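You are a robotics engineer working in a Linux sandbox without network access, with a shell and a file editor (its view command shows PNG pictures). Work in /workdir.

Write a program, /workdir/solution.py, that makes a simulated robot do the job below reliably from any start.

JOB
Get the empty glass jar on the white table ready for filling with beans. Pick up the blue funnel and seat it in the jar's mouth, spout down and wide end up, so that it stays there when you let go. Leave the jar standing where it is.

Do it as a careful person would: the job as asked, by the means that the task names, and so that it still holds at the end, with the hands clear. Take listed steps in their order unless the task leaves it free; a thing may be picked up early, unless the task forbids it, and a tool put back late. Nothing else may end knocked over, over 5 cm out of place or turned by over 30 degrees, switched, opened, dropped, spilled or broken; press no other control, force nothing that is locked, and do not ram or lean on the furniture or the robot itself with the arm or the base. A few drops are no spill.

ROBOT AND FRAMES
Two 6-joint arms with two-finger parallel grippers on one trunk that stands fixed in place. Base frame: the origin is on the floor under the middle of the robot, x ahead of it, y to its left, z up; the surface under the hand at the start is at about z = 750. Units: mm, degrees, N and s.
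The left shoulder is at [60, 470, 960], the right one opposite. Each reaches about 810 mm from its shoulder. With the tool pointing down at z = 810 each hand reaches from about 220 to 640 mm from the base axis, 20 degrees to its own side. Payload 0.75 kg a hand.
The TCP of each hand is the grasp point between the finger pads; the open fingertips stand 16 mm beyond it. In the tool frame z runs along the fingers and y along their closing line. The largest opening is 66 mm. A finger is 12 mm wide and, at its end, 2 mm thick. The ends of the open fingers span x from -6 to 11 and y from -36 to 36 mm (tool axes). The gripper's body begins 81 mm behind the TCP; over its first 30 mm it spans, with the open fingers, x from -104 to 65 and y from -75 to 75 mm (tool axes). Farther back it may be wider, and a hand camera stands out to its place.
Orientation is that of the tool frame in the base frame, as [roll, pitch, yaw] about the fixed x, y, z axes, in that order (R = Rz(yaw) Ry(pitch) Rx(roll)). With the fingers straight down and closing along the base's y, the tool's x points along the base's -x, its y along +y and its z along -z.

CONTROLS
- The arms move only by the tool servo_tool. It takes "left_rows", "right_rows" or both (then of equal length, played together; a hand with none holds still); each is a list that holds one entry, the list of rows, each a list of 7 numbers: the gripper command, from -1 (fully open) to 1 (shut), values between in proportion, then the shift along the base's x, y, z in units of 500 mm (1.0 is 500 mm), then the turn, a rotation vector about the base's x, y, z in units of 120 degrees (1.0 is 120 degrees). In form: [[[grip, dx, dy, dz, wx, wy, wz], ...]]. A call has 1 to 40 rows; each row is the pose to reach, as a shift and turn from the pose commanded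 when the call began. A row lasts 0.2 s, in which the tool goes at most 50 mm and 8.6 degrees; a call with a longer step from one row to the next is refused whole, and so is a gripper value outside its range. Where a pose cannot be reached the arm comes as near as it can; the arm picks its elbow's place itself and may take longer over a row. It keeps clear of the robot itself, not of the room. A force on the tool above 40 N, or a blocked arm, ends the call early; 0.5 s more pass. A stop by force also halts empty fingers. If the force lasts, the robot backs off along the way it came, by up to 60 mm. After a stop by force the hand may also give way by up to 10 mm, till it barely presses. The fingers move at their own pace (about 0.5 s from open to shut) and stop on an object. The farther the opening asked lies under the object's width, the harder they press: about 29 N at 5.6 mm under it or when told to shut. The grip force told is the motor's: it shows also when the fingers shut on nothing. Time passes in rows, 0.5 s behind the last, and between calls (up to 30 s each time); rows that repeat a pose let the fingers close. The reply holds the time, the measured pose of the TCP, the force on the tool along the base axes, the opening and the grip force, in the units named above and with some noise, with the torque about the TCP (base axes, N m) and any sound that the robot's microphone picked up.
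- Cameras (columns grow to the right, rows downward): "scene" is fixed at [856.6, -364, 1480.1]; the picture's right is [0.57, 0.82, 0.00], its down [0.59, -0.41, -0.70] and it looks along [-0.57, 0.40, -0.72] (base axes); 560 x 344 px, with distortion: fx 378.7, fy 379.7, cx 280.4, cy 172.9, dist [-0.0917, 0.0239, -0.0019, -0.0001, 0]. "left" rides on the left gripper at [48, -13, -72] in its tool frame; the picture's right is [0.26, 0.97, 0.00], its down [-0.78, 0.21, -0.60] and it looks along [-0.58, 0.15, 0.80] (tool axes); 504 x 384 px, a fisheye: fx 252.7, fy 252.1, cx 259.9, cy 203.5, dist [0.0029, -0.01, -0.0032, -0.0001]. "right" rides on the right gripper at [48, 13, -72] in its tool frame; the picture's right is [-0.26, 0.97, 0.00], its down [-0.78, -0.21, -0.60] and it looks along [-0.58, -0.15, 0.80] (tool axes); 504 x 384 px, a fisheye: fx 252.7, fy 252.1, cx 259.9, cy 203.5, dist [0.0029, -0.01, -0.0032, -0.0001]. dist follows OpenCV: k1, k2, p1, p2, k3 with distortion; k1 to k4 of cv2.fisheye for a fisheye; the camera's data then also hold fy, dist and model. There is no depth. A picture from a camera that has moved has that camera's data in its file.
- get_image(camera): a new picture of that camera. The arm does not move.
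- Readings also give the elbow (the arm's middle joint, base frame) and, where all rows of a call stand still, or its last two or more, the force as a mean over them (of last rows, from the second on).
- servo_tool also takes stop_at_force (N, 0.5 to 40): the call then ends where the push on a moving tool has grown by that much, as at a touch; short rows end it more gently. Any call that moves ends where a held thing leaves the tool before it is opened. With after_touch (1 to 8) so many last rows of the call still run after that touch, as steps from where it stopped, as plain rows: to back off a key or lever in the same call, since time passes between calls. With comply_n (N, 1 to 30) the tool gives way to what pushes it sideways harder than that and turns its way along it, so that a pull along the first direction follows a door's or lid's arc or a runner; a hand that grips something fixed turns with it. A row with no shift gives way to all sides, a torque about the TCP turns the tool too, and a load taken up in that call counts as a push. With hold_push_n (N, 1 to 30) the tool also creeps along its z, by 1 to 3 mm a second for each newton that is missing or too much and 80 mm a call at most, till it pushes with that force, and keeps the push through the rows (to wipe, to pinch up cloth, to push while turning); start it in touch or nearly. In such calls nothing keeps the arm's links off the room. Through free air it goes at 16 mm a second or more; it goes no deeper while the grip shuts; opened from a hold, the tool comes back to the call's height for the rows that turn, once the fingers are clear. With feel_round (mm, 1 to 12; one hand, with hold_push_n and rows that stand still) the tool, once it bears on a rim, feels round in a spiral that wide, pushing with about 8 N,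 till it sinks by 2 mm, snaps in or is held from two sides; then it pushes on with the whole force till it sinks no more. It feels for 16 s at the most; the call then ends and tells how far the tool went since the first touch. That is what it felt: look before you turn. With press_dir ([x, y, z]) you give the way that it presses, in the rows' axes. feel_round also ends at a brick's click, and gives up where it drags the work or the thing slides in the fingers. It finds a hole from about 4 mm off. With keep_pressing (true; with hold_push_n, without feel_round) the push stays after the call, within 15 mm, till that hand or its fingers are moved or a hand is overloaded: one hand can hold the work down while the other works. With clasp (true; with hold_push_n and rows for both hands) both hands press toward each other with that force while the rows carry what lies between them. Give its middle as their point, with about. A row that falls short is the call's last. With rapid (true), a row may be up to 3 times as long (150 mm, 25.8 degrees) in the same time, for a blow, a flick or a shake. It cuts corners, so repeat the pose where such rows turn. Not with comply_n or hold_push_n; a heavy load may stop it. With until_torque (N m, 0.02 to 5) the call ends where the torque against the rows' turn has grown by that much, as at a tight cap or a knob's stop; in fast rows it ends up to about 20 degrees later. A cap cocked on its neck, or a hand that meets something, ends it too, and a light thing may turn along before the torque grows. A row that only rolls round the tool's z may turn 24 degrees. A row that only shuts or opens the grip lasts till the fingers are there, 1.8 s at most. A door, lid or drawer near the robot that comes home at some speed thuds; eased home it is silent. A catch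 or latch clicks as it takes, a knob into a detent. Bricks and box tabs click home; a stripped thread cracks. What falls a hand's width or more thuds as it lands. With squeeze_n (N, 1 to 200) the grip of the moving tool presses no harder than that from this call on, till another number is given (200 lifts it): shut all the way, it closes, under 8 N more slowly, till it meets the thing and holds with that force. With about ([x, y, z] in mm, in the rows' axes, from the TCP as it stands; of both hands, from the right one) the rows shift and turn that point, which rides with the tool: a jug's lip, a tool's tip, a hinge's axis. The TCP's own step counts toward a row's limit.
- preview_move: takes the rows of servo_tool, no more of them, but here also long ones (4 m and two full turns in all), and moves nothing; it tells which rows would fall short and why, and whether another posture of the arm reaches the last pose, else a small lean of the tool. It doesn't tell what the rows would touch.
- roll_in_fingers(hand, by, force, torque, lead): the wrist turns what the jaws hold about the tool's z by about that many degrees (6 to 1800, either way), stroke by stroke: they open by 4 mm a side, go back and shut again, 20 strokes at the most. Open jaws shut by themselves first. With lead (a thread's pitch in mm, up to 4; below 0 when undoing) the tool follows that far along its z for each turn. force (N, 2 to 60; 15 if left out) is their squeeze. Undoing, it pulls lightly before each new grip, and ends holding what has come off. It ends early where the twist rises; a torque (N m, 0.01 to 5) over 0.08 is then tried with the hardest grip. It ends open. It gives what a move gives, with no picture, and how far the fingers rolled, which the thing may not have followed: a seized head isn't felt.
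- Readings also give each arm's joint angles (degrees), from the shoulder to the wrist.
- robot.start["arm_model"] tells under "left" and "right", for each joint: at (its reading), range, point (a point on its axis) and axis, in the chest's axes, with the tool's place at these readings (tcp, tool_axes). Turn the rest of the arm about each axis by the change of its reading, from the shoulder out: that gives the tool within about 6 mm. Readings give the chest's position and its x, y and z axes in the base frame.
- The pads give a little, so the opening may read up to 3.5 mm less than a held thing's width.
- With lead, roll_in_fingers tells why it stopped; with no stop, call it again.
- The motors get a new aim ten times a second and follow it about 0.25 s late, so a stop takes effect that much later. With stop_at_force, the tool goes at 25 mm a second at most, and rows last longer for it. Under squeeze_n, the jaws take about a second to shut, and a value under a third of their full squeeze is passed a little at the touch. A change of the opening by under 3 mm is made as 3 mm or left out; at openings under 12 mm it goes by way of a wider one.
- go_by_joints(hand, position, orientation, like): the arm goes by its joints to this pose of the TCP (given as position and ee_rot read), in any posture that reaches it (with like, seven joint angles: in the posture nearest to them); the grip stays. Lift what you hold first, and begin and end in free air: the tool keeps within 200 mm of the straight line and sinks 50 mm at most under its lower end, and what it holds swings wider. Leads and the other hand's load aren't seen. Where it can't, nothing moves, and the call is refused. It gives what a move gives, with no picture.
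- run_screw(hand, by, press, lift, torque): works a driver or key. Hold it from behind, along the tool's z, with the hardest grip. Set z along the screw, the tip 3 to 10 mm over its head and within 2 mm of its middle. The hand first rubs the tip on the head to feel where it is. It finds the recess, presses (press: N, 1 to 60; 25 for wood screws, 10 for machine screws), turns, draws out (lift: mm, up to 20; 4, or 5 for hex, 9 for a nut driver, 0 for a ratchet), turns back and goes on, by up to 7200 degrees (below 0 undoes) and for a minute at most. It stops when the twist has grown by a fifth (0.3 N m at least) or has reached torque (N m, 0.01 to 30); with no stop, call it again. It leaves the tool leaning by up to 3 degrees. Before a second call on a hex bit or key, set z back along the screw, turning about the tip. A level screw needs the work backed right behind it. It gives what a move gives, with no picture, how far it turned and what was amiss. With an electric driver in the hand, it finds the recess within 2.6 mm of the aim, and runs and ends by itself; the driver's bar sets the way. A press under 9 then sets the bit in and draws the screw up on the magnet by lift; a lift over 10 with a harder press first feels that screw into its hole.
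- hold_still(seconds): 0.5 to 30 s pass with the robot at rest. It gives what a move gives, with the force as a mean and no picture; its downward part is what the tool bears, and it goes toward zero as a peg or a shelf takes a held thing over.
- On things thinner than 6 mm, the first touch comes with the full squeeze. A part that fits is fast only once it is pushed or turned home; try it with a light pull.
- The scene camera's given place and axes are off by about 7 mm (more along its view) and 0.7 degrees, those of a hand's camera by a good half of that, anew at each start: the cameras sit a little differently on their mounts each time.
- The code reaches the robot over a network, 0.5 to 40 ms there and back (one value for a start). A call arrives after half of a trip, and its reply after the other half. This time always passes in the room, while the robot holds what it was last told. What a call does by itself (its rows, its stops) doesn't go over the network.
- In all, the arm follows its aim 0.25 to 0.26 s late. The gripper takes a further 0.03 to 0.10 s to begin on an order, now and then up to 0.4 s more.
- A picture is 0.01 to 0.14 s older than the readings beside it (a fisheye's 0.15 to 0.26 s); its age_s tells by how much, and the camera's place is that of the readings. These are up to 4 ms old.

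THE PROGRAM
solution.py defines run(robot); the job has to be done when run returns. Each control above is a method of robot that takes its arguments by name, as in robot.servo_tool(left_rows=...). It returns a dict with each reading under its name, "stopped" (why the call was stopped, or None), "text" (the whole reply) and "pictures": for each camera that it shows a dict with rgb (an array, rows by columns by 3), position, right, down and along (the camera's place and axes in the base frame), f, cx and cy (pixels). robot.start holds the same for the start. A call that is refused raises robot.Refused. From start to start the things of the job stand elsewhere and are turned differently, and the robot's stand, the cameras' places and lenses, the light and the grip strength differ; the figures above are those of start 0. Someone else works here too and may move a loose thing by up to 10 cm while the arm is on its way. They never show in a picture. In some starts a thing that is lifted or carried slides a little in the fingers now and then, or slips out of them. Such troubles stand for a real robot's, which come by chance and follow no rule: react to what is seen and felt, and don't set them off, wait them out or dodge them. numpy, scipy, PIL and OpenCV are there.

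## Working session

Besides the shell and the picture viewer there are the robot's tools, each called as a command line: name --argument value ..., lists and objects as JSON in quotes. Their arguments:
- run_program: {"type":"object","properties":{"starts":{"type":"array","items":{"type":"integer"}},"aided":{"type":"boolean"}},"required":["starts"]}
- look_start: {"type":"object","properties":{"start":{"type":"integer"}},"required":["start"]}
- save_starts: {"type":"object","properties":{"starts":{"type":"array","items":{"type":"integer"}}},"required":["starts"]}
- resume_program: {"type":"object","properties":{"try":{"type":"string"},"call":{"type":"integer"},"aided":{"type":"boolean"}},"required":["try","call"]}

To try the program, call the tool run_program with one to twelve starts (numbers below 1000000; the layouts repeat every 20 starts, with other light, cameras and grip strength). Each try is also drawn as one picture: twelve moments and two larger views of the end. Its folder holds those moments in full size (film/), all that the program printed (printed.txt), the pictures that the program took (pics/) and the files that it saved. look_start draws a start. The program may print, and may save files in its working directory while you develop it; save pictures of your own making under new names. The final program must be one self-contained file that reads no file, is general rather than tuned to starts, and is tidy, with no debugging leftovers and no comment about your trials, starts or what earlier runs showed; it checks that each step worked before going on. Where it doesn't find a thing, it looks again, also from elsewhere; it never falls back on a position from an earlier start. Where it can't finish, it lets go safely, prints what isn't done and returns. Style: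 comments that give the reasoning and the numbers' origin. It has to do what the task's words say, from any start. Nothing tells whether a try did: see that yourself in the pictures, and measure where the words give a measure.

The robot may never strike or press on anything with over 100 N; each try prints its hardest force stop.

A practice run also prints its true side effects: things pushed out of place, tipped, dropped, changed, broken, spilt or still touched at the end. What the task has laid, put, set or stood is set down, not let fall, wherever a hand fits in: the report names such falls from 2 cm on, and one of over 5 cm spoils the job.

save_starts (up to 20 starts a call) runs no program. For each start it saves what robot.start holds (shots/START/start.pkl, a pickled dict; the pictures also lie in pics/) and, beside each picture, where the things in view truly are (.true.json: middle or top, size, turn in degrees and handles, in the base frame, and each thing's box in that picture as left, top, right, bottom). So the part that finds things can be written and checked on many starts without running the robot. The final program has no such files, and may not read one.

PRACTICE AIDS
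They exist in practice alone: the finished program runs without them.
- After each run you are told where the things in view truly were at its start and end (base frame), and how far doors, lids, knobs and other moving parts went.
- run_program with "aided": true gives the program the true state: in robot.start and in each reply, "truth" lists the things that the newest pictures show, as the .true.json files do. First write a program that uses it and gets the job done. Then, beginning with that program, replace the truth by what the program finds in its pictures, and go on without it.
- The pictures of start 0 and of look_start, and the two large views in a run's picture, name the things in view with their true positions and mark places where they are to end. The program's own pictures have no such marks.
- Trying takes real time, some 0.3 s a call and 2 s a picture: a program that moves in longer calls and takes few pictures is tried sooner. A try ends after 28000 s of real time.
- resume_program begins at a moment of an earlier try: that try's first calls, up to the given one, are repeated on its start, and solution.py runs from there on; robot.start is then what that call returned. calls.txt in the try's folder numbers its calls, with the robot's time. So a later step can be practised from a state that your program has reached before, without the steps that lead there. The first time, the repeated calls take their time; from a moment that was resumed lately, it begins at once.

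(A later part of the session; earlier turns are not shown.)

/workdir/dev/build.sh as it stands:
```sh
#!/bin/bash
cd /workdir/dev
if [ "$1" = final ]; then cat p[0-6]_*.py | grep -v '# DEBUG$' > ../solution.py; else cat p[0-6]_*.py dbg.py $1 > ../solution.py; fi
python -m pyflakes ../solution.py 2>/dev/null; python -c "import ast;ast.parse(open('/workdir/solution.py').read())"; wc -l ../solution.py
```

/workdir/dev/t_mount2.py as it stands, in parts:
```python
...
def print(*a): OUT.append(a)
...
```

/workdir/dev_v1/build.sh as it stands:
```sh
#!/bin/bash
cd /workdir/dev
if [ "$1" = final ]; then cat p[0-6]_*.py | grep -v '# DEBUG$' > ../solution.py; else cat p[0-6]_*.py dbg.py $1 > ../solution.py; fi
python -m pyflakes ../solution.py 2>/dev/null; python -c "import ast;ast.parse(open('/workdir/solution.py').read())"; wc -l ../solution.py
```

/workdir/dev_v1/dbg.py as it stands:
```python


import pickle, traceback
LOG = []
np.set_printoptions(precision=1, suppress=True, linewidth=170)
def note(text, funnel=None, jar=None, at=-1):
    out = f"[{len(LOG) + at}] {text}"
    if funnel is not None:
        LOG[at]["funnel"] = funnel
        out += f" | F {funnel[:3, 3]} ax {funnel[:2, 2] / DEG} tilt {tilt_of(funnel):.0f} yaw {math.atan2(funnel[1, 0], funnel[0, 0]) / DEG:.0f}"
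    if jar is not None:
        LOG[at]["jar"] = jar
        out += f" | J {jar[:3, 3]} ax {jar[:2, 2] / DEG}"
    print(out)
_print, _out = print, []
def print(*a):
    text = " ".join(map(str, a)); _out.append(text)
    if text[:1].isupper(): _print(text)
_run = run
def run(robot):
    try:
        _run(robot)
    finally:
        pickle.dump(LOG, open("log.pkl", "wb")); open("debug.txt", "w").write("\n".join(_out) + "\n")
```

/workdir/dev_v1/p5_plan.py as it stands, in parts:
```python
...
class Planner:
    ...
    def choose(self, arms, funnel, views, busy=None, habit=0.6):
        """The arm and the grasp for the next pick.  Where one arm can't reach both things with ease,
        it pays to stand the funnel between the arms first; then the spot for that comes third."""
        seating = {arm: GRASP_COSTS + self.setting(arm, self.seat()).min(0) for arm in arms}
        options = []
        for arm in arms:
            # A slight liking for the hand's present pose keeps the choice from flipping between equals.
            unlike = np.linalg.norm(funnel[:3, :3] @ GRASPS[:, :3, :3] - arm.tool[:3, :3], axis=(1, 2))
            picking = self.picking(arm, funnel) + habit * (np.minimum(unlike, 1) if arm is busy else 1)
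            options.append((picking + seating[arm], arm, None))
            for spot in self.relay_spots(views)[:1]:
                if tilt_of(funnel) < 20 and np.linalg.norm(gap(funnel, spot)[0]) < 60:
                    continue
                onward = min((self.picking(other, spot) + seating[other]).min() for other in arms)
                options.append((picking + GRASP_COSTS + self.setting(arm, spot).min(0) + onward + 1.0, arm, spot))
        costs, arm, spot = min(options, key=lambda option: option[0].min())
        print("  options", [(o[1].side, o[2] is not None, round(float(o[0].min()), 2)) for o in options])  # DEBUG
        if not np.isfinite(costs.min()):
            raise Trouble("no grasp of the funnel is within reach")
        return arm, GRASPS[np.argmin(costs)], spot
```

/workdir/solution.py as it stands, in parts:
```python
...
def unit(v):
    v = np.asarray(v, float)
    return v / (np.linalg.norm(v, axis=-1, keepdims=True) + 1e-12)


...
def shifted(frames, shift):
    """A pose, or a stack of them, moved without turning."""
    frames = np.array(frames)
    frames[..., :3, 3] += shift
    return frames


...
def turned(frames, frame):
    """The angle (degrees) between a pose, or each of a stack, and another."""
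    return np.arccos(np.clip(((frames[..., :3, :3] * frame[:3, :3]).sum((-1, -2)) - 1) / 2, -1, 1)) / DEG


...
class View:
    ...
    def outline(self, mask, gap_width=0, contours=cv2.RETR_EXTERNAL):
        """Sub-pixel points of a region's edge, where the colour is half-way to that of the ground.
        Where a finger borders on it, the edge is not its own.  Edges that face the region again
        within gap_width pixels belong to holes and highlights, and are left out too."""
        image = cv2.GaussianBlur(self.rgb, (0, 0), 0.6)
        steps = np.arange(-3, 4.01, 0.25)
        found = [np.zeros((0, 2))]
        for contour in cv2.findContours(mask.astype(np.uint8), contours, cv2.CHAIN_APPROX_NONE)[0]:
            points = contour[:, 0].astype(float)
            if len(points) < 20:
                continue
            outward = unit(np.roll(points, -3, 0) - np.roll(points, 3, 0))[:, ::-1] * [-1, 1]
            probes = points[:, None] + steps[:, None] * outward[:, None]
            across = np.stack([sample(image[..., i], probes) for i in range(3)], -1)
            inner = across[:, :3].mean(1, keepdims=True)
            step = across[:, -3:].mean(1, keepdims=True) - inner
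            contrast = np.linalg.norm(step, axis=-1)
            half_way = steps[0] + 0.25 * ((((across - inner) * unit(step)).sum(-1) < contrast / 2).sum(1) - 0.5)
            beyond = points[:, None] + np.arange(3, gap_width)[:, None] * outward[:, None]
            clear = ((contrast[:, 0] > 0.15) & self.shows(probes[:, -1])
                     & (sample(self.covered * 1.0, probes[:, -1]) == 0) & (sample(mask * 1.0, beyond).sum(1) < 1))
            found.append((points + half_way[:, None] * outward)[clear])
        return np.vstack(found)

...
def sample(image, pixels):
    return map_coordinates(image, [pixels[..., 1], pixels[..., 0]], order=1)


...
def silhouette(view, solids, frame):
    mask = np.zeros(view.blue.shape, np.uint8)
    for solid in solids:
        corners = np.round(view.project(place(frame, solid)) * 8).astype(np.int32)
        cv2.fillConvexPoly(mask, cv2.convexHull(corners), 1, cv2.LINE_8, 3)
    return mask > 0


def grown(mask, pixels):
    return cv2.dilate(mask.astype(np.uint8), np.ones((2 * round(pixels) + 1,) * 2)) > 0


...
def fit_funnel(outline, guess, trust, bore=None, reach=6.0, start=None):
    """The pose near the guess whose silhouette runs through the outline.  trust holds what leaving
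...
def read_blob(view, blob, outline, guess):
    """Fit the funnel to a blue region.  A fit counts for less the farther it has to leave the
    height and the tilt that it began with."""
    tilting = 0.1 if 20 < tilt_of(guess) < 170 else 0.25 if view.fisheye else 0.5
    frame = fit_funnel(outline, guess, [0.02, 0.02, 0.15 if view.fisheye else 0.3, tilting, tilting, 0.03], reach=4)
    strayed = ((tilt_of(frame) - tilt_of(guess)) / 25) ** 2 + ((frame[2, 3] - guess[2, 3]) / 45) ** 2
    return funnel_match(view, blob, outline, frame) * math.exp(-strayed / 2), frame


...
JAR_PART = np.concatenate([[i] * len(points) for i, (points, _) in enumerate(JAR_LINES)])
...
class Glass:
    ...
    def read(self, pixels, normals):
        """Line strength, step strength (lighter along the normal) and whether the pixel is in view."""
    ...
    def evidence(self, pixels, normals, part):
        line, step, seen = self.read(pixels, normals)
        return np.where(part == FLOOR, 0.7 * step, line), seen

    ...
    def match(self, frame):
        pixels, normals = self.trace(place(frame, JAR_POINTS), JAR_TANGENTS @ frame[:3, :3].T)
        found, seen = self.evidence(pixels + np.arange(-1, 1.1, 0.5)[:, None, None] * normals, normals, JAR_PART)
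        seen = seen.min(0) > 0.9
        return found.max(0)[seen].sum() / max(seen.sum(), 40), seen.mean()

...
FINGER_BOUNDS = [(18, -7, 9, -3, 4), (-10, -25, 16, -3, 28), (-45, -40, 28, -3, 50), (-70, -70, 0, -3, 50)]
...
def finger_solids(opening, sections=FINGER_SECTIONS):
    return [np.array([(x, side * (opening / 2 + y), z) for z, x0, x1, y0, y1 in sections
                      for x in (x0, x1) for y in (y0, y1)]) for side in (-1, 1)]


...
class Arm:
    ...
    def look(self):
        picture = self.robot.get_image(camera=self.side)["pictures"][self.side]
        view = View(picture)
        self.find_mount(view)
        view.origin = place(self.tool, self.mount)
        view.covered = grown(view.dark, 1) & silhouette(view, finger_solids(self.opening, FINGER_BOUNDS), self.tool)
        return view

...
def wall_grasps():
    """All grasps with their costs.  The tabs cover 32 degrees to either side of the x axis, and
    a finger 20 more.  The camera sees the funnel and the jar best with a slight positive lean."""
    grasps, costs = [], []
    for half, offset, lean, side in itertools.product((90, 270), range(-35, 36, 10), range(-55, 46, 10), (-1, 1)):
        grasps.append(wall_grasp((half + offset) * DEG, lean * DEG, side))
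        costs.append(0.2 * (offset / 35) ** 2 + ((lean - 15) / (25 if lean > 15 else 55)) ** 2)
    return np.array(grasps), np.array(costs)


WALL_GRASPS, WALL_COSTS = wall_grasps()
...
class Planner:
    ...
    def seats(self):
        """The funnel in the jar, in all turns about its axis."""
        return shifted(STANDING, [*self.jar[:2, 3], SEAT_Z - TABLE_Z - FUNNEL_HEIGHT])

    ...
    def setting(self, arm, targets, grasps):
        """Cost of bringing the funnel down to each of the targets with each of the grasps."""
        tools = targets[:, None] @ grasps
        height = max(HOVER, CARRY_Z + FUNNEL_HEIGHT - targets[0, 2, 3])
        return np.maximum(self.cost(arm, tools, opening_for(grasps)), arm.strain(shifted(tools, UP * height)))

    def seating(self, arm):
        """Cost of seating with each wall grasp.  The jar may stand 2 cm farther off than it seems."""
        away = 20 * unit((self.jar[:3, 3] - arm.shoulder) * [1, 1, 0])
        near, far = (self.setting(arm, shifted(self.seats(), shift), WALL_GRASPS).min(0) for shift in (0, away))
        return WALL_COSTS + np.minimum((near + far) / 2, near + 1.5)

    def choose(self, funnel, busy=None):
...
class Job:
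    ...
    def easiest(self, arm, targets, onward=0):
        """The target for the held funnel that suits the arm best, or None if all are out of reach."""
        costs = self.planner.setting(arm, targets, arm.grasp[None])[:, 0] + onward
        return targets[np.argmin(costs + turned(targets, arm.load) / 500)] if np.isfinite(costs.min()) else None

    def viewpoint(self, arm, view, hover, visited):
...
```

```bash
cd /workdir; cp solution.py dev/final_v3_prewrap.py; python - <<'EOF'
import glob,re
reps = [
("""            half_way = steps[0] + 0.25 * ((((across - inner) * unit(step)).sum(-1) < contrast / 2).sum(1) - 0.5)
""",
"""            before_edge = ((across - inner) * unit(step)).sum(-1) < contrast / 2
            half_way = steps[0] + 0.25 * (before_edge.sum(1) - 0.5)
"""),
("""                     & (sample(self.covered * 1.0, probes[:, -1]) == 0) & (sample(mask * 1.0, beyond).sum(1) < 1))
""",
"""                     & (sample(self.covered * 1.0, probes[:, -1]) == 0)
                     & (sample(mask * 1.0, beyond).sum(1) < 1))
"""),
("""    frame = fit_funnel(outline, guess, [0.02, 0.02, 0.15 if view.fisheye else 0.3, tilting, tilting, 0.03], reach=4)
""",
"""    rising = 0.15 if view.fisheye else 0.3
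    frame = fit_funnel(outline, guess, [0.02, 0.02, rising, tilting, tilting, 0.03], reach=4)
"""),
("""        found, seen = self.evidence(pixels + np.arange(-1, 1.1, 0.5)[:, None, None] * normals, normals, JAR_PART)
""",
"""        probes = pixels + np.arange(-1, 1.1, 0.5)[:, None, None] * normals
        found, seen = self.evidence(probes, normals, JAR_PART)
"""),
("""        view.covered = grown(view.dark, 1) & silhouette(view, finger_solids(self.opening, FINGER_BOUNDS), self.tool)
""",
"""        fingers = silhouette(view, finger_solids(self.opening, FINGER_BOUNDS), self.tool)
        view.covered = grown(view.dark, 1) & fingers
"""),
("""    for half, offset, lean, side in itertools.product((90, 270), range(-35, 36, 10), range(-55, 46, 10), (-1, 1)):
""",
"""    offsets, leans = range(-35, 36, 10), range(-55, 46, 10)
    for half, offset, lean, side in itertools.product((90, 270), offsets, leans, (-1, 1)):
"""),
("""        near, far = (self.setting(arm, shifted(self.seats(), shift), WALL_GRASPS).min(0) for shift in (0, away))
""",
"""        near, far = (self.setting(arm, shifted(self.seats(), shift), WALL_GRASPS).min(0)
                     for shift in (0, away))
"""),
("""        return targets[np.argmin(costs + turned(targets, arm.load) / 500)] if np.isfinite(costs.min()) else None
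""",
"""        if not np.isfinite(costs.min()):
            return None
        return targets[np.argmin(costs + turned(targets, arm.load) / 500)]
"""),
]
files = sorted(glob.glob('dev/p[0-6]_*.py'))
for old,new in reps:
    n=0
    for f in files:
        s=open(f).read()
        if old in s:
            open(f,'w').write(s.replace(old,new)); n+=1
    print(n, old.strip()[:60])
for f in files:
    s=open(f).read()
    print(f, repr(s[:30]), repr(s[-40:]))
EOF
```

```text
1 half_way = steps[0] + 0.25 * ((((across - inner) * unit(step
1 & (sample(self.covered * 1.0, probes[:, -1]) == 0) & (sample
1 frame = fit_funnel(outline, guess, [0.02, 0.02, 0.15 if view
1 found, seen = self.evidence(pixels + np.arange(-1, 1.1, 0.5)
1 view.covered = grown(view.dark, 1) & silhouette(view, finger
1 for half, offset, lean, side in itertools.product((90, 270),
1 near, far = (self.setting(arm, shifted(self.seats(), shift),
1 return targets[np.argmin(costs + turned(targets, arm.load) /
dev/p0_head.py '"""Seat the blue funnel in the' ' np.sin(a), np.full(count, float(z))])\n\n'
dev/p1_view.py '\n# ---------------------------' '(1))\n        return join(distances, 0)\n\n'
dev/p2_funnel.py '\n# ---------------------------' 'rgmax(scores)][1] if readings else None\n'
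dev/p3_jar.py '\n# ---------------------------' 'fit(guess, trust, max(1.5, 3 / pixel))\n\n'
dev/p4_arm.py '\n# ---------------------------' 'ount_proof = self.mount + fit.x, proof\n\n'
dev/p5_plan.py '\n\n# --------------------------' ') if np.isfinite(costs.min()) else None\n'
dev/p6_job.py '\n\n# --------------------------' ': the funnel does not sit in the jar.")\n'
```

```bash
cd /workdir; python - <<'EOF'
import glob
files = sorted(glob.glob('dev/p[0-6]_*.py'))
for i,f in enumerate(files):
    s=open(f).read().strip('\n')+'\n'
    if i>0: s='\n\n'+s
    open(f,'w').write(s)
EOF
dev/build.sh final; awk 'length>111 {print FILENAME": "FNR": "length}' solution.py; diff dev/final_v3_prewrap.py solution.py; grep -n -i 'debug\|pickle\|open(\|truth' solution.py; md5sum solution.py; cp solution.py dev/final_v3.py
```

```text
1294 ../solution.py
180c180,181
<             half_way = steps[0] + 0.25 * ((((across - inner) * unit(step)).sum(-1) < contrast / 2).sum(1) - 0.5)
---
>             before_edge = ((across - inner) * unit(step)).sum(-1) < contrast / 2
>             half_way = steps[0] + 0.25 * (before_edge.sum(1) - 0.5)
183c184,185
<                      & (sample(self.covered * 1.0, probes[:, -1]) == 0) & (sample(mask * 1.0, beyond).sum(1) < 1))
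---
>                      & (sample(self.covered * 1.0, probes[:, -1]) == 0)
>                      & (sample(mask * 1.0, beyond).sum(1) < 1))
403c405,406
<     frame = fit_funnel(outline, guess, [0.02, 0.02, 0.15 if view.fisheye else 0.3, tilting, tilting, 0.03], reach=4)
---
>     rising = 0.15 if view.fisheye else 0.3
>     frame = fit_funnel(outline, guess, [0.02, 0.02, rising, tilting, tilting, 0.03], reach=4)
434a438
> 
521c525,526
<         found, seen = self.evidence(pixels + np.arange(-1, 1.1, 0.5)[:, None, None] * normals, normals, JAR_PART)
---
>         probes = pixels + np.arange(-1, 1.1, 0.5)[:, None, None] * normals
>         found, seen = self.evidence(probes, normals, JAR_PART)
741c746,747
<         view.covered = grown(view.dark, 1) & silhouette(view, finger_solids(self.opening, FINGER_BOUNDS), self.tool)
---
>         fingers = silhouette(view, finger_solids(self.opening, FINGER_BOUNDS), self.tool)
>         view.covered = grown(view.dark, 1) & fingers
770d775
< 
813c818,819
<     for half, offset, lean, side in itertools.product((90, 270), range(-35, 36, 10), range(-55, 46, 10), (-1, 1)):
---
>     offsets, leans = range(-35, 36, 10), range(-55, 46, 10)
>     for half, offset, lean, side in itertools.product((90, 270), offsets, leans, (-1, 1)):
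925c931,932
<         near, far = (self.setting(arm, shifted(self.seats(), shift), WALL_GRASPS).min(0) for shift in (0, away))
---
>         near, far = (self.setting(arm, shifted(self.seats(), shift), WALL_GRASPS).min(0)
>                      for shift in (0, away))
1120c1127,1129
<         return targets[np.argmin(costs + turned(targets, arm.load) / 500)] if np.isfinite(costs.min()) else None
---
>         if not np.isfinite(costs.min()):
>             return None
>         return targets[np.argmin(costs + turned(targets, arm.load) / 500)]
2ed11e49809751d251a4ac83b3422542  solution.py
```

run_program --starts '[145,146,147,148,149,150,151,152,153,154,155,156]' --aided false

```text
start 145: the program ran to its end; ended at 160 s after 114 calls; force stops 0; side effects: none; picture: runs/022_start145/film.png
truly, at the start (base frame, mm): funnel middle [422.0, 243.0, 786.0], turned -44.0 degrees; jar top [456.0, 10.0, 756.0], turned -29.0 degrees; glass jar middle [456.0, 10.0, 806.0], turned -29.0 degrees; sponge middle [415.0, 566.0, 766.0]; bowl middle [575.0, 565.0, 779.0], turned -90.0 degrees
truly, at the end (base frame, mm): funnel middle [422.0, 243.0, 786.0], turned -44.0 degrees; jar top [456.0, 10.0, 756.0], turned -29.0 degrees; sponge middle [415.0, 566.0, 766.0]; flour scoop middle [292.0, -745.0, 771.0], turned -10.0 degrees; bowl middle [575.0, 565.0, 779.0], turned -90.0 degrees; glass stopper middle [602.0, -413.0, 772.0], turned -90.0 degrees
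Looking again: the funnel is not where it was seen
Looking again: the funnel is not where it was seen
Looking again: the funnel is not where it was seen
Looking again: the funnel is not where it was seen
Looking again: the funnel is not where it was seen
Looking again: the funnel is not where it was seen
Looking again: the funnel is not where it was seen
Looking again: the funnel is not where it was seen
Looking again: the funnel is not where it was seen
Looking again: the funnel is not where it was seen
Looking again: the funnel is not where it was seen
Looking again: the funnel is not where it was seen
Looking again: the funnel is not where it was seen
Looking again: the funnel is not where it was seen
Not done: the funnel does not sit in the jar.

start 146: the program ran to its end; ended at 105 s after 94 calls; force stops 0; side effects: none; picture: runs/022_start146/film.png
truly, at the start (base frame, mm): funnel middle [563.0, 96.0, 786.0], turned -66.0 degrees; glass jar middle [478.0, -139.0, 806.0], turned -177.0 degrees; glass stopper middle [502.0, -413.0, 772.0], turned -90.0 degrees; bowl middle [664.0, -135.0, 779.0], turned -90.0 degrees
truly, at the end (base frame, mm): funnel middle [474.0, -137.0, 855.0], turned -42.0 degrees; sponge middle [315.0, 566.0, 766.0]; bowl middle [475.0, 565.0, 779.0], turned -90.0 degrees; glass stopper middle [502.0, -413.0, 772.0], turned -90.0 degrees; flour scoop middle [192.0, -745.0, 771.0], turned -10.0 degrees; kitchen scale middle [419.0, -746.0, 759.0], turned -92.0 degrees
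truly, parts that move: kitchen scale tare button slides from 0 (shut) to 2 (open) mm: -0 at the start, -0 to -0 on the way, -0 at the end
The funnel sits in the jar's mouth.

start 147: the program ran to its end; ended at 129 s after 113 calls; force stops 0; side effects: none; picture: runs/022_start147/film.png
truly, at the start (base frame, mm): funnel middle [551.0, 139.0, 786.0], turned -74.0 degrees; glass jar middle [561.0, -65.0, 806.0], turned 91.0 degrees
truly, at the end (base frame, mm): funnel middle [560.0, -60.0, 855.0], turned -87.0 degrees; glass stopper middle [552.0, -413.0, 772.0], turned -90.0 degrees; flour scoop middle [242.0, -745.0, 771.0], turned -10.0 degrees
truly, parts that move: kitchen scale tare button slides from 0 (shut) to 2 (open) mm: -0 at the start, -0 to -0 on the way, -0 at the end
Looking again: the funnel is not where it was a moment ago
The funnel sits in the jar's mouth.

start 148: the program ran to its end; ended at 77 s after 63 calls; force stops 0; side effects: none; picture: runs/022_start148/film.png
truly, at the start (base frame, mm): funnel middle [339.0, 252.0, 786.0], turned -1.0 degrees; glass jar middle [443.0, 112.0, 806.0], turned 60.0 degrees; bowl middle [602.0, -30.0, 779.0], turned -90.0 degrees
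truly, at the end (base frame, mm): funnel middle [439.0, 112.0, 856.0], turned -2.0 degrees; jar top [443.0, 112.0, 756.0], turned 60.0 degrees; sponge middle [315.0, 516.0, 766.0]; bowl middle [475.0, 515.0, 779.0], turned -90.0 degrees; glass stopper middle [502.0, -463.0, 772.0], turned -90.0 degrees
Looking again: the funnel is not where it was a moment ago
The funnel sits in the jar's mouth.

start 149: the program ran to its end; ended at 71 s after 58 calls; force stops 0; side effects: none; picture: runs/022_start149/film.png
truly, at the start (base frame, mm): funnel middle [471.0, -45.0, 786.0], turned -54.0 degrees; jar top [347.0, -227.0, 756.0], turned 6.0 degrees; glass jar middle [347.0, -227.0, 806.0], turned 6.0 degrees; glass stopper middle [502.0, -413.0, 772.0], turned -90.0 degrees
truly, at the end (base frame, mm): funnel middle [343.0, -224.0, 856.0], turned -51.0 degrees; sponge middle [315.0, 566.0, 766.0]; bowl middle [475.0, 565.0, 779.0], turned -90.0 degrees; glass stopper middle [502.0, -413.0, 772.0], turned -90.0 degrees; glass jar middle [347.0, -227.0, 806.0], turned 6.0 degrees; flour scoop middle [192.0, -745.0, 771.0], turned -10.0 degrees; kitchen scale middle [419.0, -746.0, 759.0], turned -92.0 degrees; kitchen scale tare button middle [331.0, -798.0, 769.0], slid to -0.0 (shut 0.0, open 2.0)
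truly, parts that move: kitchen scale tare button slides from 0 (shut) to 2 (open) mm: -0 at the start, -0 to -0 on the way, -0 at the end
Looking again: the funnel is not where it was a moment ago
The funnel sits in the jar's mouth.

start 150: the program ran to its end; ended at 79 s after 61 calls; force stops 0; side effects: none; picture: runs/022_start150/film.png
truly, at the start (base frame, mm): funnel middle [301.0, -101.0, 786.0], turned -98.0 degrees; bowl middle [475.0, 515.0, 779.0], turned -90.0 degrees; sponge middle [315.0, 516.0, 766.0]; glass jar middle [437.0, -174.0, 806.0], turned -95.0 degrees
truly, at the end (base frame, mm): funnel middle [433.0, -172.0, 856.0], turned -22.0 degrees; jar top [437.0, -174.0, 756.0], turned -95.0 degrees; sponge middle [315.0, 516.0, 766.0]; bowl middle [475.0, 515.0, 779.0], turned -90.0 degrees; glass stopper middle [502.0, -463.0, 772.0], turned -90.0 degrees; glass jar middle [437.0, -174.0, 806.0], turned -95.0 degrees
Looking again: the funnel is not where it was a moment ago
The funnel sits in the jar's mouth.

start 151: the program ran to its end; ended at 54 s after 45 calls; force stops 0; side effects: none; picture: runs/022_start151/film.png
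truly, at the start (base frame, mm): funnel middle [445.0, 36.0, 786.0], turned -45.0 degrees; jar top [363.0, -179.0, 756.0], turned 146.0 degrees; glass jar middle [363.0, -179.0, 806.0], turned 146.0 degrees; bowl middle [532.0, -185.0, 779.0], turned -90.0 degrees
truly, at the end (base frame, mm): funnel middle [359.0, -177.0, 855.0], turned -34.0 degrees; sponge middle [315.0, 516.0, 766.0]; bowl middle [475.0, 515.0, 779.0], turned -90.0 degrees; glass stopper middle [502.0, -463.0, 772.0], turned -90.0 degrees; glass jar middle [363.0, -179.0, 806.0], turned 146.0 degrees
The funnel sits in the jar's mouth.

start 152: the program ran to its end; ended at 53 s after 47 calls; force stops 0; side effects: none; picture: runs/022_start152/film.png
truly, at the start (base frame, mm): funnel middle [502.0, 185.0, 786.0], turned 1.0 degrees; glass jar middle [391.0, 62.0, 806.0], turned -96.0 degrees
truly, at the end (base frame, mm): funnel middle [387.0, 62.0, 856.0], turned 5.0 degrees; jar top [391.0, 62.0, 756.0], turned -96.0 degrees; sponge middle [365.0, 566.0, 766.0]; bowl middle [525.0, 565.0, 779.0], turned -90.0 degrees; glass stopper middle [552.0, -413.0, 772.0], turned -90.0 degrees; flour scoop middle [242.0, -745.0, 771.0], turned -10.0 degrees; kitchen scale middle [469.0, -746.0, 759.0], turned -92.0 degrees; kitchen scale tare button middle [381.0, -798.0, 769.0], slid to -0.0 (shut 0.0, open 2.0)
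truly, parts that move: kitchen scale tare button slides from 0 (shut) to 2 (open) mm: -0 at the start, -0 to -0 on the way, -0 at the end
The funnel sits in the jar's mouth.

start 153: the program ran to its end; ended at 58 s after 49 calls; force stops 0; side effects: none; picture: runs/022_start153/film.png
truly, at the start (base frame, mm): funnel middle [528.0, 327.0, 786.0], turned -82.0 degrees; glass jar middle [411.0, -55.0, 806.0], turned -63.0 degrees; bowl middle [602.0, 37.0, 779.0], turned -90.0 degrees
truly, at the end (base frame, mm): funnel middle [411.0, -50.0, 855.0], turned -85.0 degrees; jar top [411.0, -55.0, 756.0], turned -63.0 degrees; sponge middle [315.0, 616.0, 766.0]; glass stopper middle [502.0, -363.0, 772.0], turned -90.0 degrees; bowl middle [475.0, 615.0, 779.0], turned -90.0 degrees; flour scoop middle [192.0, -695.0, 771.0], turned -10.0 degrees; kitchen scale middle [419.0, -696.0, 759.0], turned -92.0 degrees; kitchen scale tare button middle [332.0, -748.0, 769.0], slid to -0.0 (shut 0.0, open 2.0)
truly, parts that move: kitchen scale tare button slides from 0 (shut) to 2 (open) mm: -0 at the start, -0 to -0 on the way, -0 at the end
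The funnel sits in the jar's mouth.

start 154: the program ran to its end; ended at 79 s after 60 calls; force stops 0; side effects: none; picture: runs/022_start154/film.png
truly, at the start (base frame, mm): funnel middle [455.0, 88.0, 786.0], turned 132.0 degrees; jar top [339.0, -217.0, 756.0], turned -53.0 degrees; glass jar middle [339.0, -217.0, 806.0], turned -53.0 degrees; bowl middle [569.0, -135.0, 779.0], turned -90.0 degrees
truly, at the end (base frame, mm): funnel middle [341.0, -223.0, 856.0], turned 102.0 degrees; jar top [339.0, -217.0, 756.0], turned -53.0 degrees; sponge middle [415.0, 566.0, 766.0]; glass jar middle [339.0, -217.0, 806.0], turned -53.0 degrees; flour scoop middle [292.0, -745.0, 771.0], turned -10.0 degrees; bowl middle [575.0, 565.0, 779.0], turned -90.0 degrees; glass stopper middle [602.0, -413.0, 772.0], turned -90.0 degrees
Looking again: the funnel is not where it was a moment ago
The funnel sits in the jar's mouth.

start 155: the program ran to its end; ended at 78 s after 57 calls; force stops 0; side effects: none; picture: runs/022_start155/film.png
truly, at the start (base frame, mm): funnel middle [275.0, 33.0, 786.0], turned -154.0 degrees; bowl middle [470.0, -185.0, 779.0], turned -90.0 degrees; glass jar middle [273.0, -184.0, 806.0], turned -126.0 degrees; glass stopper middle [552.0, -463.0, 772.0], turned -90.0 degrees
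truly, at the end (base frame, mm): funnel middle [277.0, -182.0, 856.0], turned -152.0 degrees; sponge middle [365.0, 516.0, 766.0]; bowl middle [525.0, 515.0, 779.0], turned -90.0 degrees; glass stopper middle [552.0, -463.0, 772.0], turned -90.0 degrees; glass jar middle [273.0, -184.0, 806.0], turned -126.0 degrees; bowl middle [470.0, -185.0, 779.0], turned -90.0 degrees; flour scoop middle [242.0, -795.0, 771.0], turned -10.0 degrees
Looking again: the funnel is not where it was a moment ago
The funnel sits in the jar's mouth.

start 156: the program ran to its end; ended at 104 s after 97 calls; force stops 0; side effects: none; picture: runs/022_start156/film.png
truly, at the start (base frame, mm): funnel middle [455.0, 133.0, 786.0], turned -91.0 degrees; jar top [407.0, -256.0, 756.0], turned -61.0 degrees; glass jar middle [407.0, -256.0, 806.0], turned -61.0 degrees; glass stopper middle [502.0, -413.0, 772.0], turned -90.0 degrees; bowl middle [602.0, -203.0, 779.0], turned -90.0 degrees
truly, at the end (base frame, mm): funnel middle [406.0, -251.0, 856.0], turned -86.0 degrees; glass stopper middle [502.0, -413.0, 772.0], turned -90.0 degrees; glass jar middle [407.0, -256.0, 806.0], turned -61.0 degrees; flour scoop middle [192.0, -745.0, 771.0], turned -10.0 degrees; kitchen scale middle [419.0, -746.0, 759.0], turned -92.0 degrees; kitchen scale tare button middle [332.0, -798.0, 769.0], slid to -0.0 (shut 0.0, open 2.0)
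truly, parts that move: kitchen scale tare button slides from 0 (shut) to 2 (open) mm: -0 at the start, -0 to -0 on the way, -0 at the end
The funnel sits in the jar's mouth.
```

View /workdir/runs/022_start145/film.png

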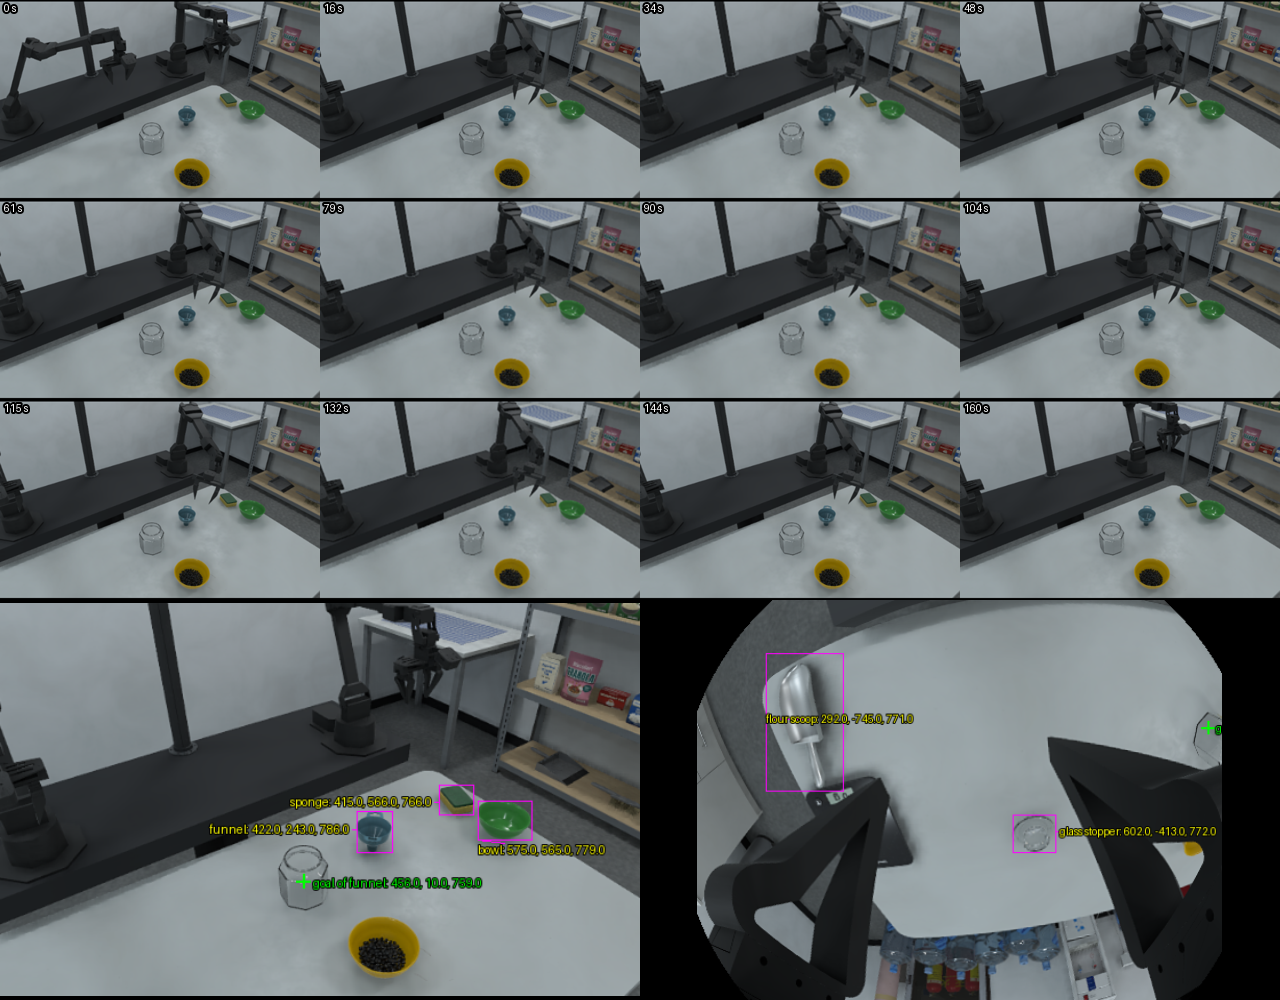

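```bash
cd /workdir; ls runs/022_start145 runs/022_start145/pics | head -80; head -30 runs/022_start145/calls.txt; ls dev; cat dev/dbg.py dev/show.py
```

```text
runs/022_start145:
calls.txt
film
film.png
pics
printed.txt
solution.py

runs/022_start145/pics:
000_left.json
000_left.png
000_right.json
000_right.png
000_scene.json
000_scene.png
001_scene.json
001_scene.png
002_left.json
002_left.png
003_right.json
003_right.png
008_left.json
008_left.png
009_scene.json
009_scene.png
010_scene.json
010_scene.png
011_left.json
011_left.png
012_right.json
012_right.png
017_left.json
017_left.png
018_scene.json
018_scene.png
019_scene.json
019_scene.png
020_left.json
020_left.png
021_right.json
021_right.png
026_left.json
026_left.png
027_scene.json
027_scene.png
028_scene.json
028_scene.png
029_left.json
029_left.png
030_right.json
030_right.png
035_left.json
035_left.png
036_scene.json
036_scene.png
037_scene.json
037_scene.png
038_left.json
038_left.png
039_right.json
039_right.png
044_left.json
044_left.png
045_scene.json
045_scene.png
046_scene.json
046_scene.png
047_left.json
047_left.png
048_right.json
048_right.png
053_left.json
053_left.png
054_scene.json
054_scene.png
055_scene.json
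055_scene.png
056_left.json
056_left.png
057_right.json
1 0.0 s get_image
2 0.1 s get_image
3 0.3 s get_image
4 10.6 s servo_tool
5 13.5 s servo_tool
6 14.6 s servo_tool
7 14.7 s get_image
8 14.8 s get_image
9 15.8 s get_image
10 15.9 s get_image
11 15.9 s get_image
12 23.0 s servo_tool
13 23.9 s servo_tool
14 25.2 s servo_tool
15 25.2 s get_image
16 25.3 s get_image
17 26.6 s get_image
18 26.6 s get_image
19 26.7 s get_image
20 33.8 s servo_tool
21 34.8 s servo_tool
22 36.1 s servo_tool
23 36.1 s get_image
24 36.2 s get_image
25 37.6 s get_image
26 37.6 s get_image
27 37.7 s get_image
28 45.5 s servo_tool
29 46.4 s servo_tool
30 47.8 s servo_tool
base.py
build.sh
cam.py
dbg.py
dg.sh
e1.py
e2.py
e3.py
final_v2.py
final_v3.py
final_v3_prewrap.py
fun.py
jar.py
kin.py
p0_head.py
p1_view.py
p2_funnel.py
p3_jar.py
p4_arm.py
p5_plan.py
p6_job.py
show.py
sum.py
t_all.py
t_bore.py
t_cmp.py
t_col.py
t_cov.py
t_cov2.py
t_cover.py
t_dbg.py
t_find.py
t_fing.py
t_fing2.py
t_force.py
t_fr.py
t_fr2.py
t_fun.py
t_fun3.py
t_held.py
t_hole.py
t_jar.py
t_jar2.py
t_jar3.py
t_m.py
t_mask.py
t_mount.py
t_mount2.py
t_plan.py
t_plat.py
t_prof.py
t_res.py
t_tr2.py
t_tr3.py
t_tr4.py
t_tr5.py
t_tr6.py
t_tr7.py
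t_tr8.py
t_track.py
x_drop.py
x_resume.py


import pickle, traceback
LOG = []
np.set_printoptions(precision=1, suppress=True, linewidth=170)
def note(text, funnel=None, jar=None, at=-1):
    out = f"[{len(LOG) + at}] {text}"
    if funnel is not None:
        LOG[at]["funnel"] = funnel
        out += f" | F {funnel[:3, 3]} ax {funnel[:2, 2] / DEG} tilt {tilt_of(funnel):.0f} yaw {math.atan2(funnel[1, 0], funnel[0, 0]) / DEG:.0f}"
    if jar is not None:
        LOG[at]["jar"] = jar
        out += f" | J {jar[:3, 3]} ax {jar[:2, 2] / DEG}"
    print(out)
_print, _out = print, []
def print(*a):
    text = " ".join(map(str, a)); _out.append(text)
    if text[:1].isupper(): _print(text)
_run = run
def run(robot):
    try:
        _run(robot)
    finally:
        pickle.dump(LOG, open("log.pkl", "wb")); open("debug.txt", "w").write("\n".join(_out) + "\n")
_run1 = run
def run(robot):
    class Spy:
        def __getattr__(self, name):
            f = getattr(robot, name)
            if name != "get_image": return f
            def call(**k):
                r = f(**k)
                T = {t["name"]: t for t in r.get("truth") or []}
                if "funnel" in T: print(f"   true [{len(LOG)}]", T["funnel"]["centre"], "tilt", T["funnel"].get("tilt"), "yaw", T["funnel"].get("yaw"), "jar", T.get("glass jar", {}).get("centre"))
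                return r
            return call
    _run1(Spy())
import sys,pickle
for f in ('p0_head','p1_view','p2_funnel','p3_jar','p4_arm'):
    try: exec(open(f'/workdir/dev/{f}.py').read())
    except FileNotFoundError: pass
np.set_printoptions(precision=1,suppress=True,linewidth=170)
def getview(e):
    v=View(e['pic'])
    if 'tool' in e: v.origin=place(e['tool'],e['mount']); v.covered=grown(v.dark,1)&silhouette(v,finger_solids(e['opening'],FINGER_BOUNDS),e['tool'])
    return v
def draw(e,label=''):
    v=getview(e); im=np.clip(v.rgb[:,:,::-1]*190,0,255).astype(np.uint8).copy()
    if e.get('funnel') is not None:
        m=silhouette(v,FUNNEL_SOLIDS,e['funnel']).astype(np.uint8)
        cv2.drawContours(im,cv2.findContours(m,cv2.RETR_EXTERNAL,cv2.CHAIN_APPROX_NONE)[0],-1,(0,0,255),1)
    if e.get('jar') is not None:
        for u in v.project(place(e['jar'],JAR_POINTS))[::2]: cv2.circle(im,tuple(np.round(u).astype(int)),0,(0,200,0),-1)
    cv2.putText(im,label,(5,22),0,0.7,(0,0,255),2)
    return cv2.resize(im,(504,384)) if im.shape[:2]!=(384,504) else im
def sheet(ims,out,cols=3,scale=1.0):
    ims=ims+[np.zeros_like(ims[0])]*(-len(ims)%cols)
    im=np.vstack([np.hstack(ims[r:r+cols]) for r in range(0,len(ims),cols)])
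    cv2.imwrite(out,cv2.resize(im,None,fx=scale,fy=scale,interpolation=cv2.INTER_AREA))
def load(run):
    import glob
    return pickle.load(open(sorted(glob.glob(f'/workdir/runs/{run}/log.pkl'))[-1],'rb'))
if __name__=='__main__':
    ims=[]
    for a in sys.argv[1:]:
        run,_,idx=a.partition(':'); L=load(run)
        for i in (eval(f'[{idx}]') if idx else range(len(L))): ims.append(draw(L[i],f'{run[-7:]} {i} {L[i]["cam"]}'))
    sheet(ims,'/workdir/v/z.png',4 if len(ims)>6 else 3,0.75 if len(ims)>6 else 0.9)
```

```bash
cd /workdir; cat runs/022_start145/pics/008_left.json; python - <<'EOF'
import cv2, numpy as np
d='/workdir/runs/022_start145/pics/'
ims=[cv2.resize(cv2.imread(d+n+'.png'),(504,384)) for n in ('001_scene','002_left','008_left','009_scene','011_left','017_left')]
cv2.imwrite('/workdir/v/z.png',np.vstack([np.hstack(ims[:3]),np.hstack(ims[3:])]))
EOF
```

```text
{"position": [434.6, 342.3, 965.4], "right": [0.6751, 0.6872, -0.2684], "down": [0.5276, -0.1956, 0.8266], "along": [0.5156, -0.6996, -0.4946], "f": 252.7, "cx": 259.9, "cy": 203.5, "fy": 252.1, "dist": [0.0029, -0.01, -0.0032, -0.0001], "model": "fisheye", "age_s": 0.184}
```

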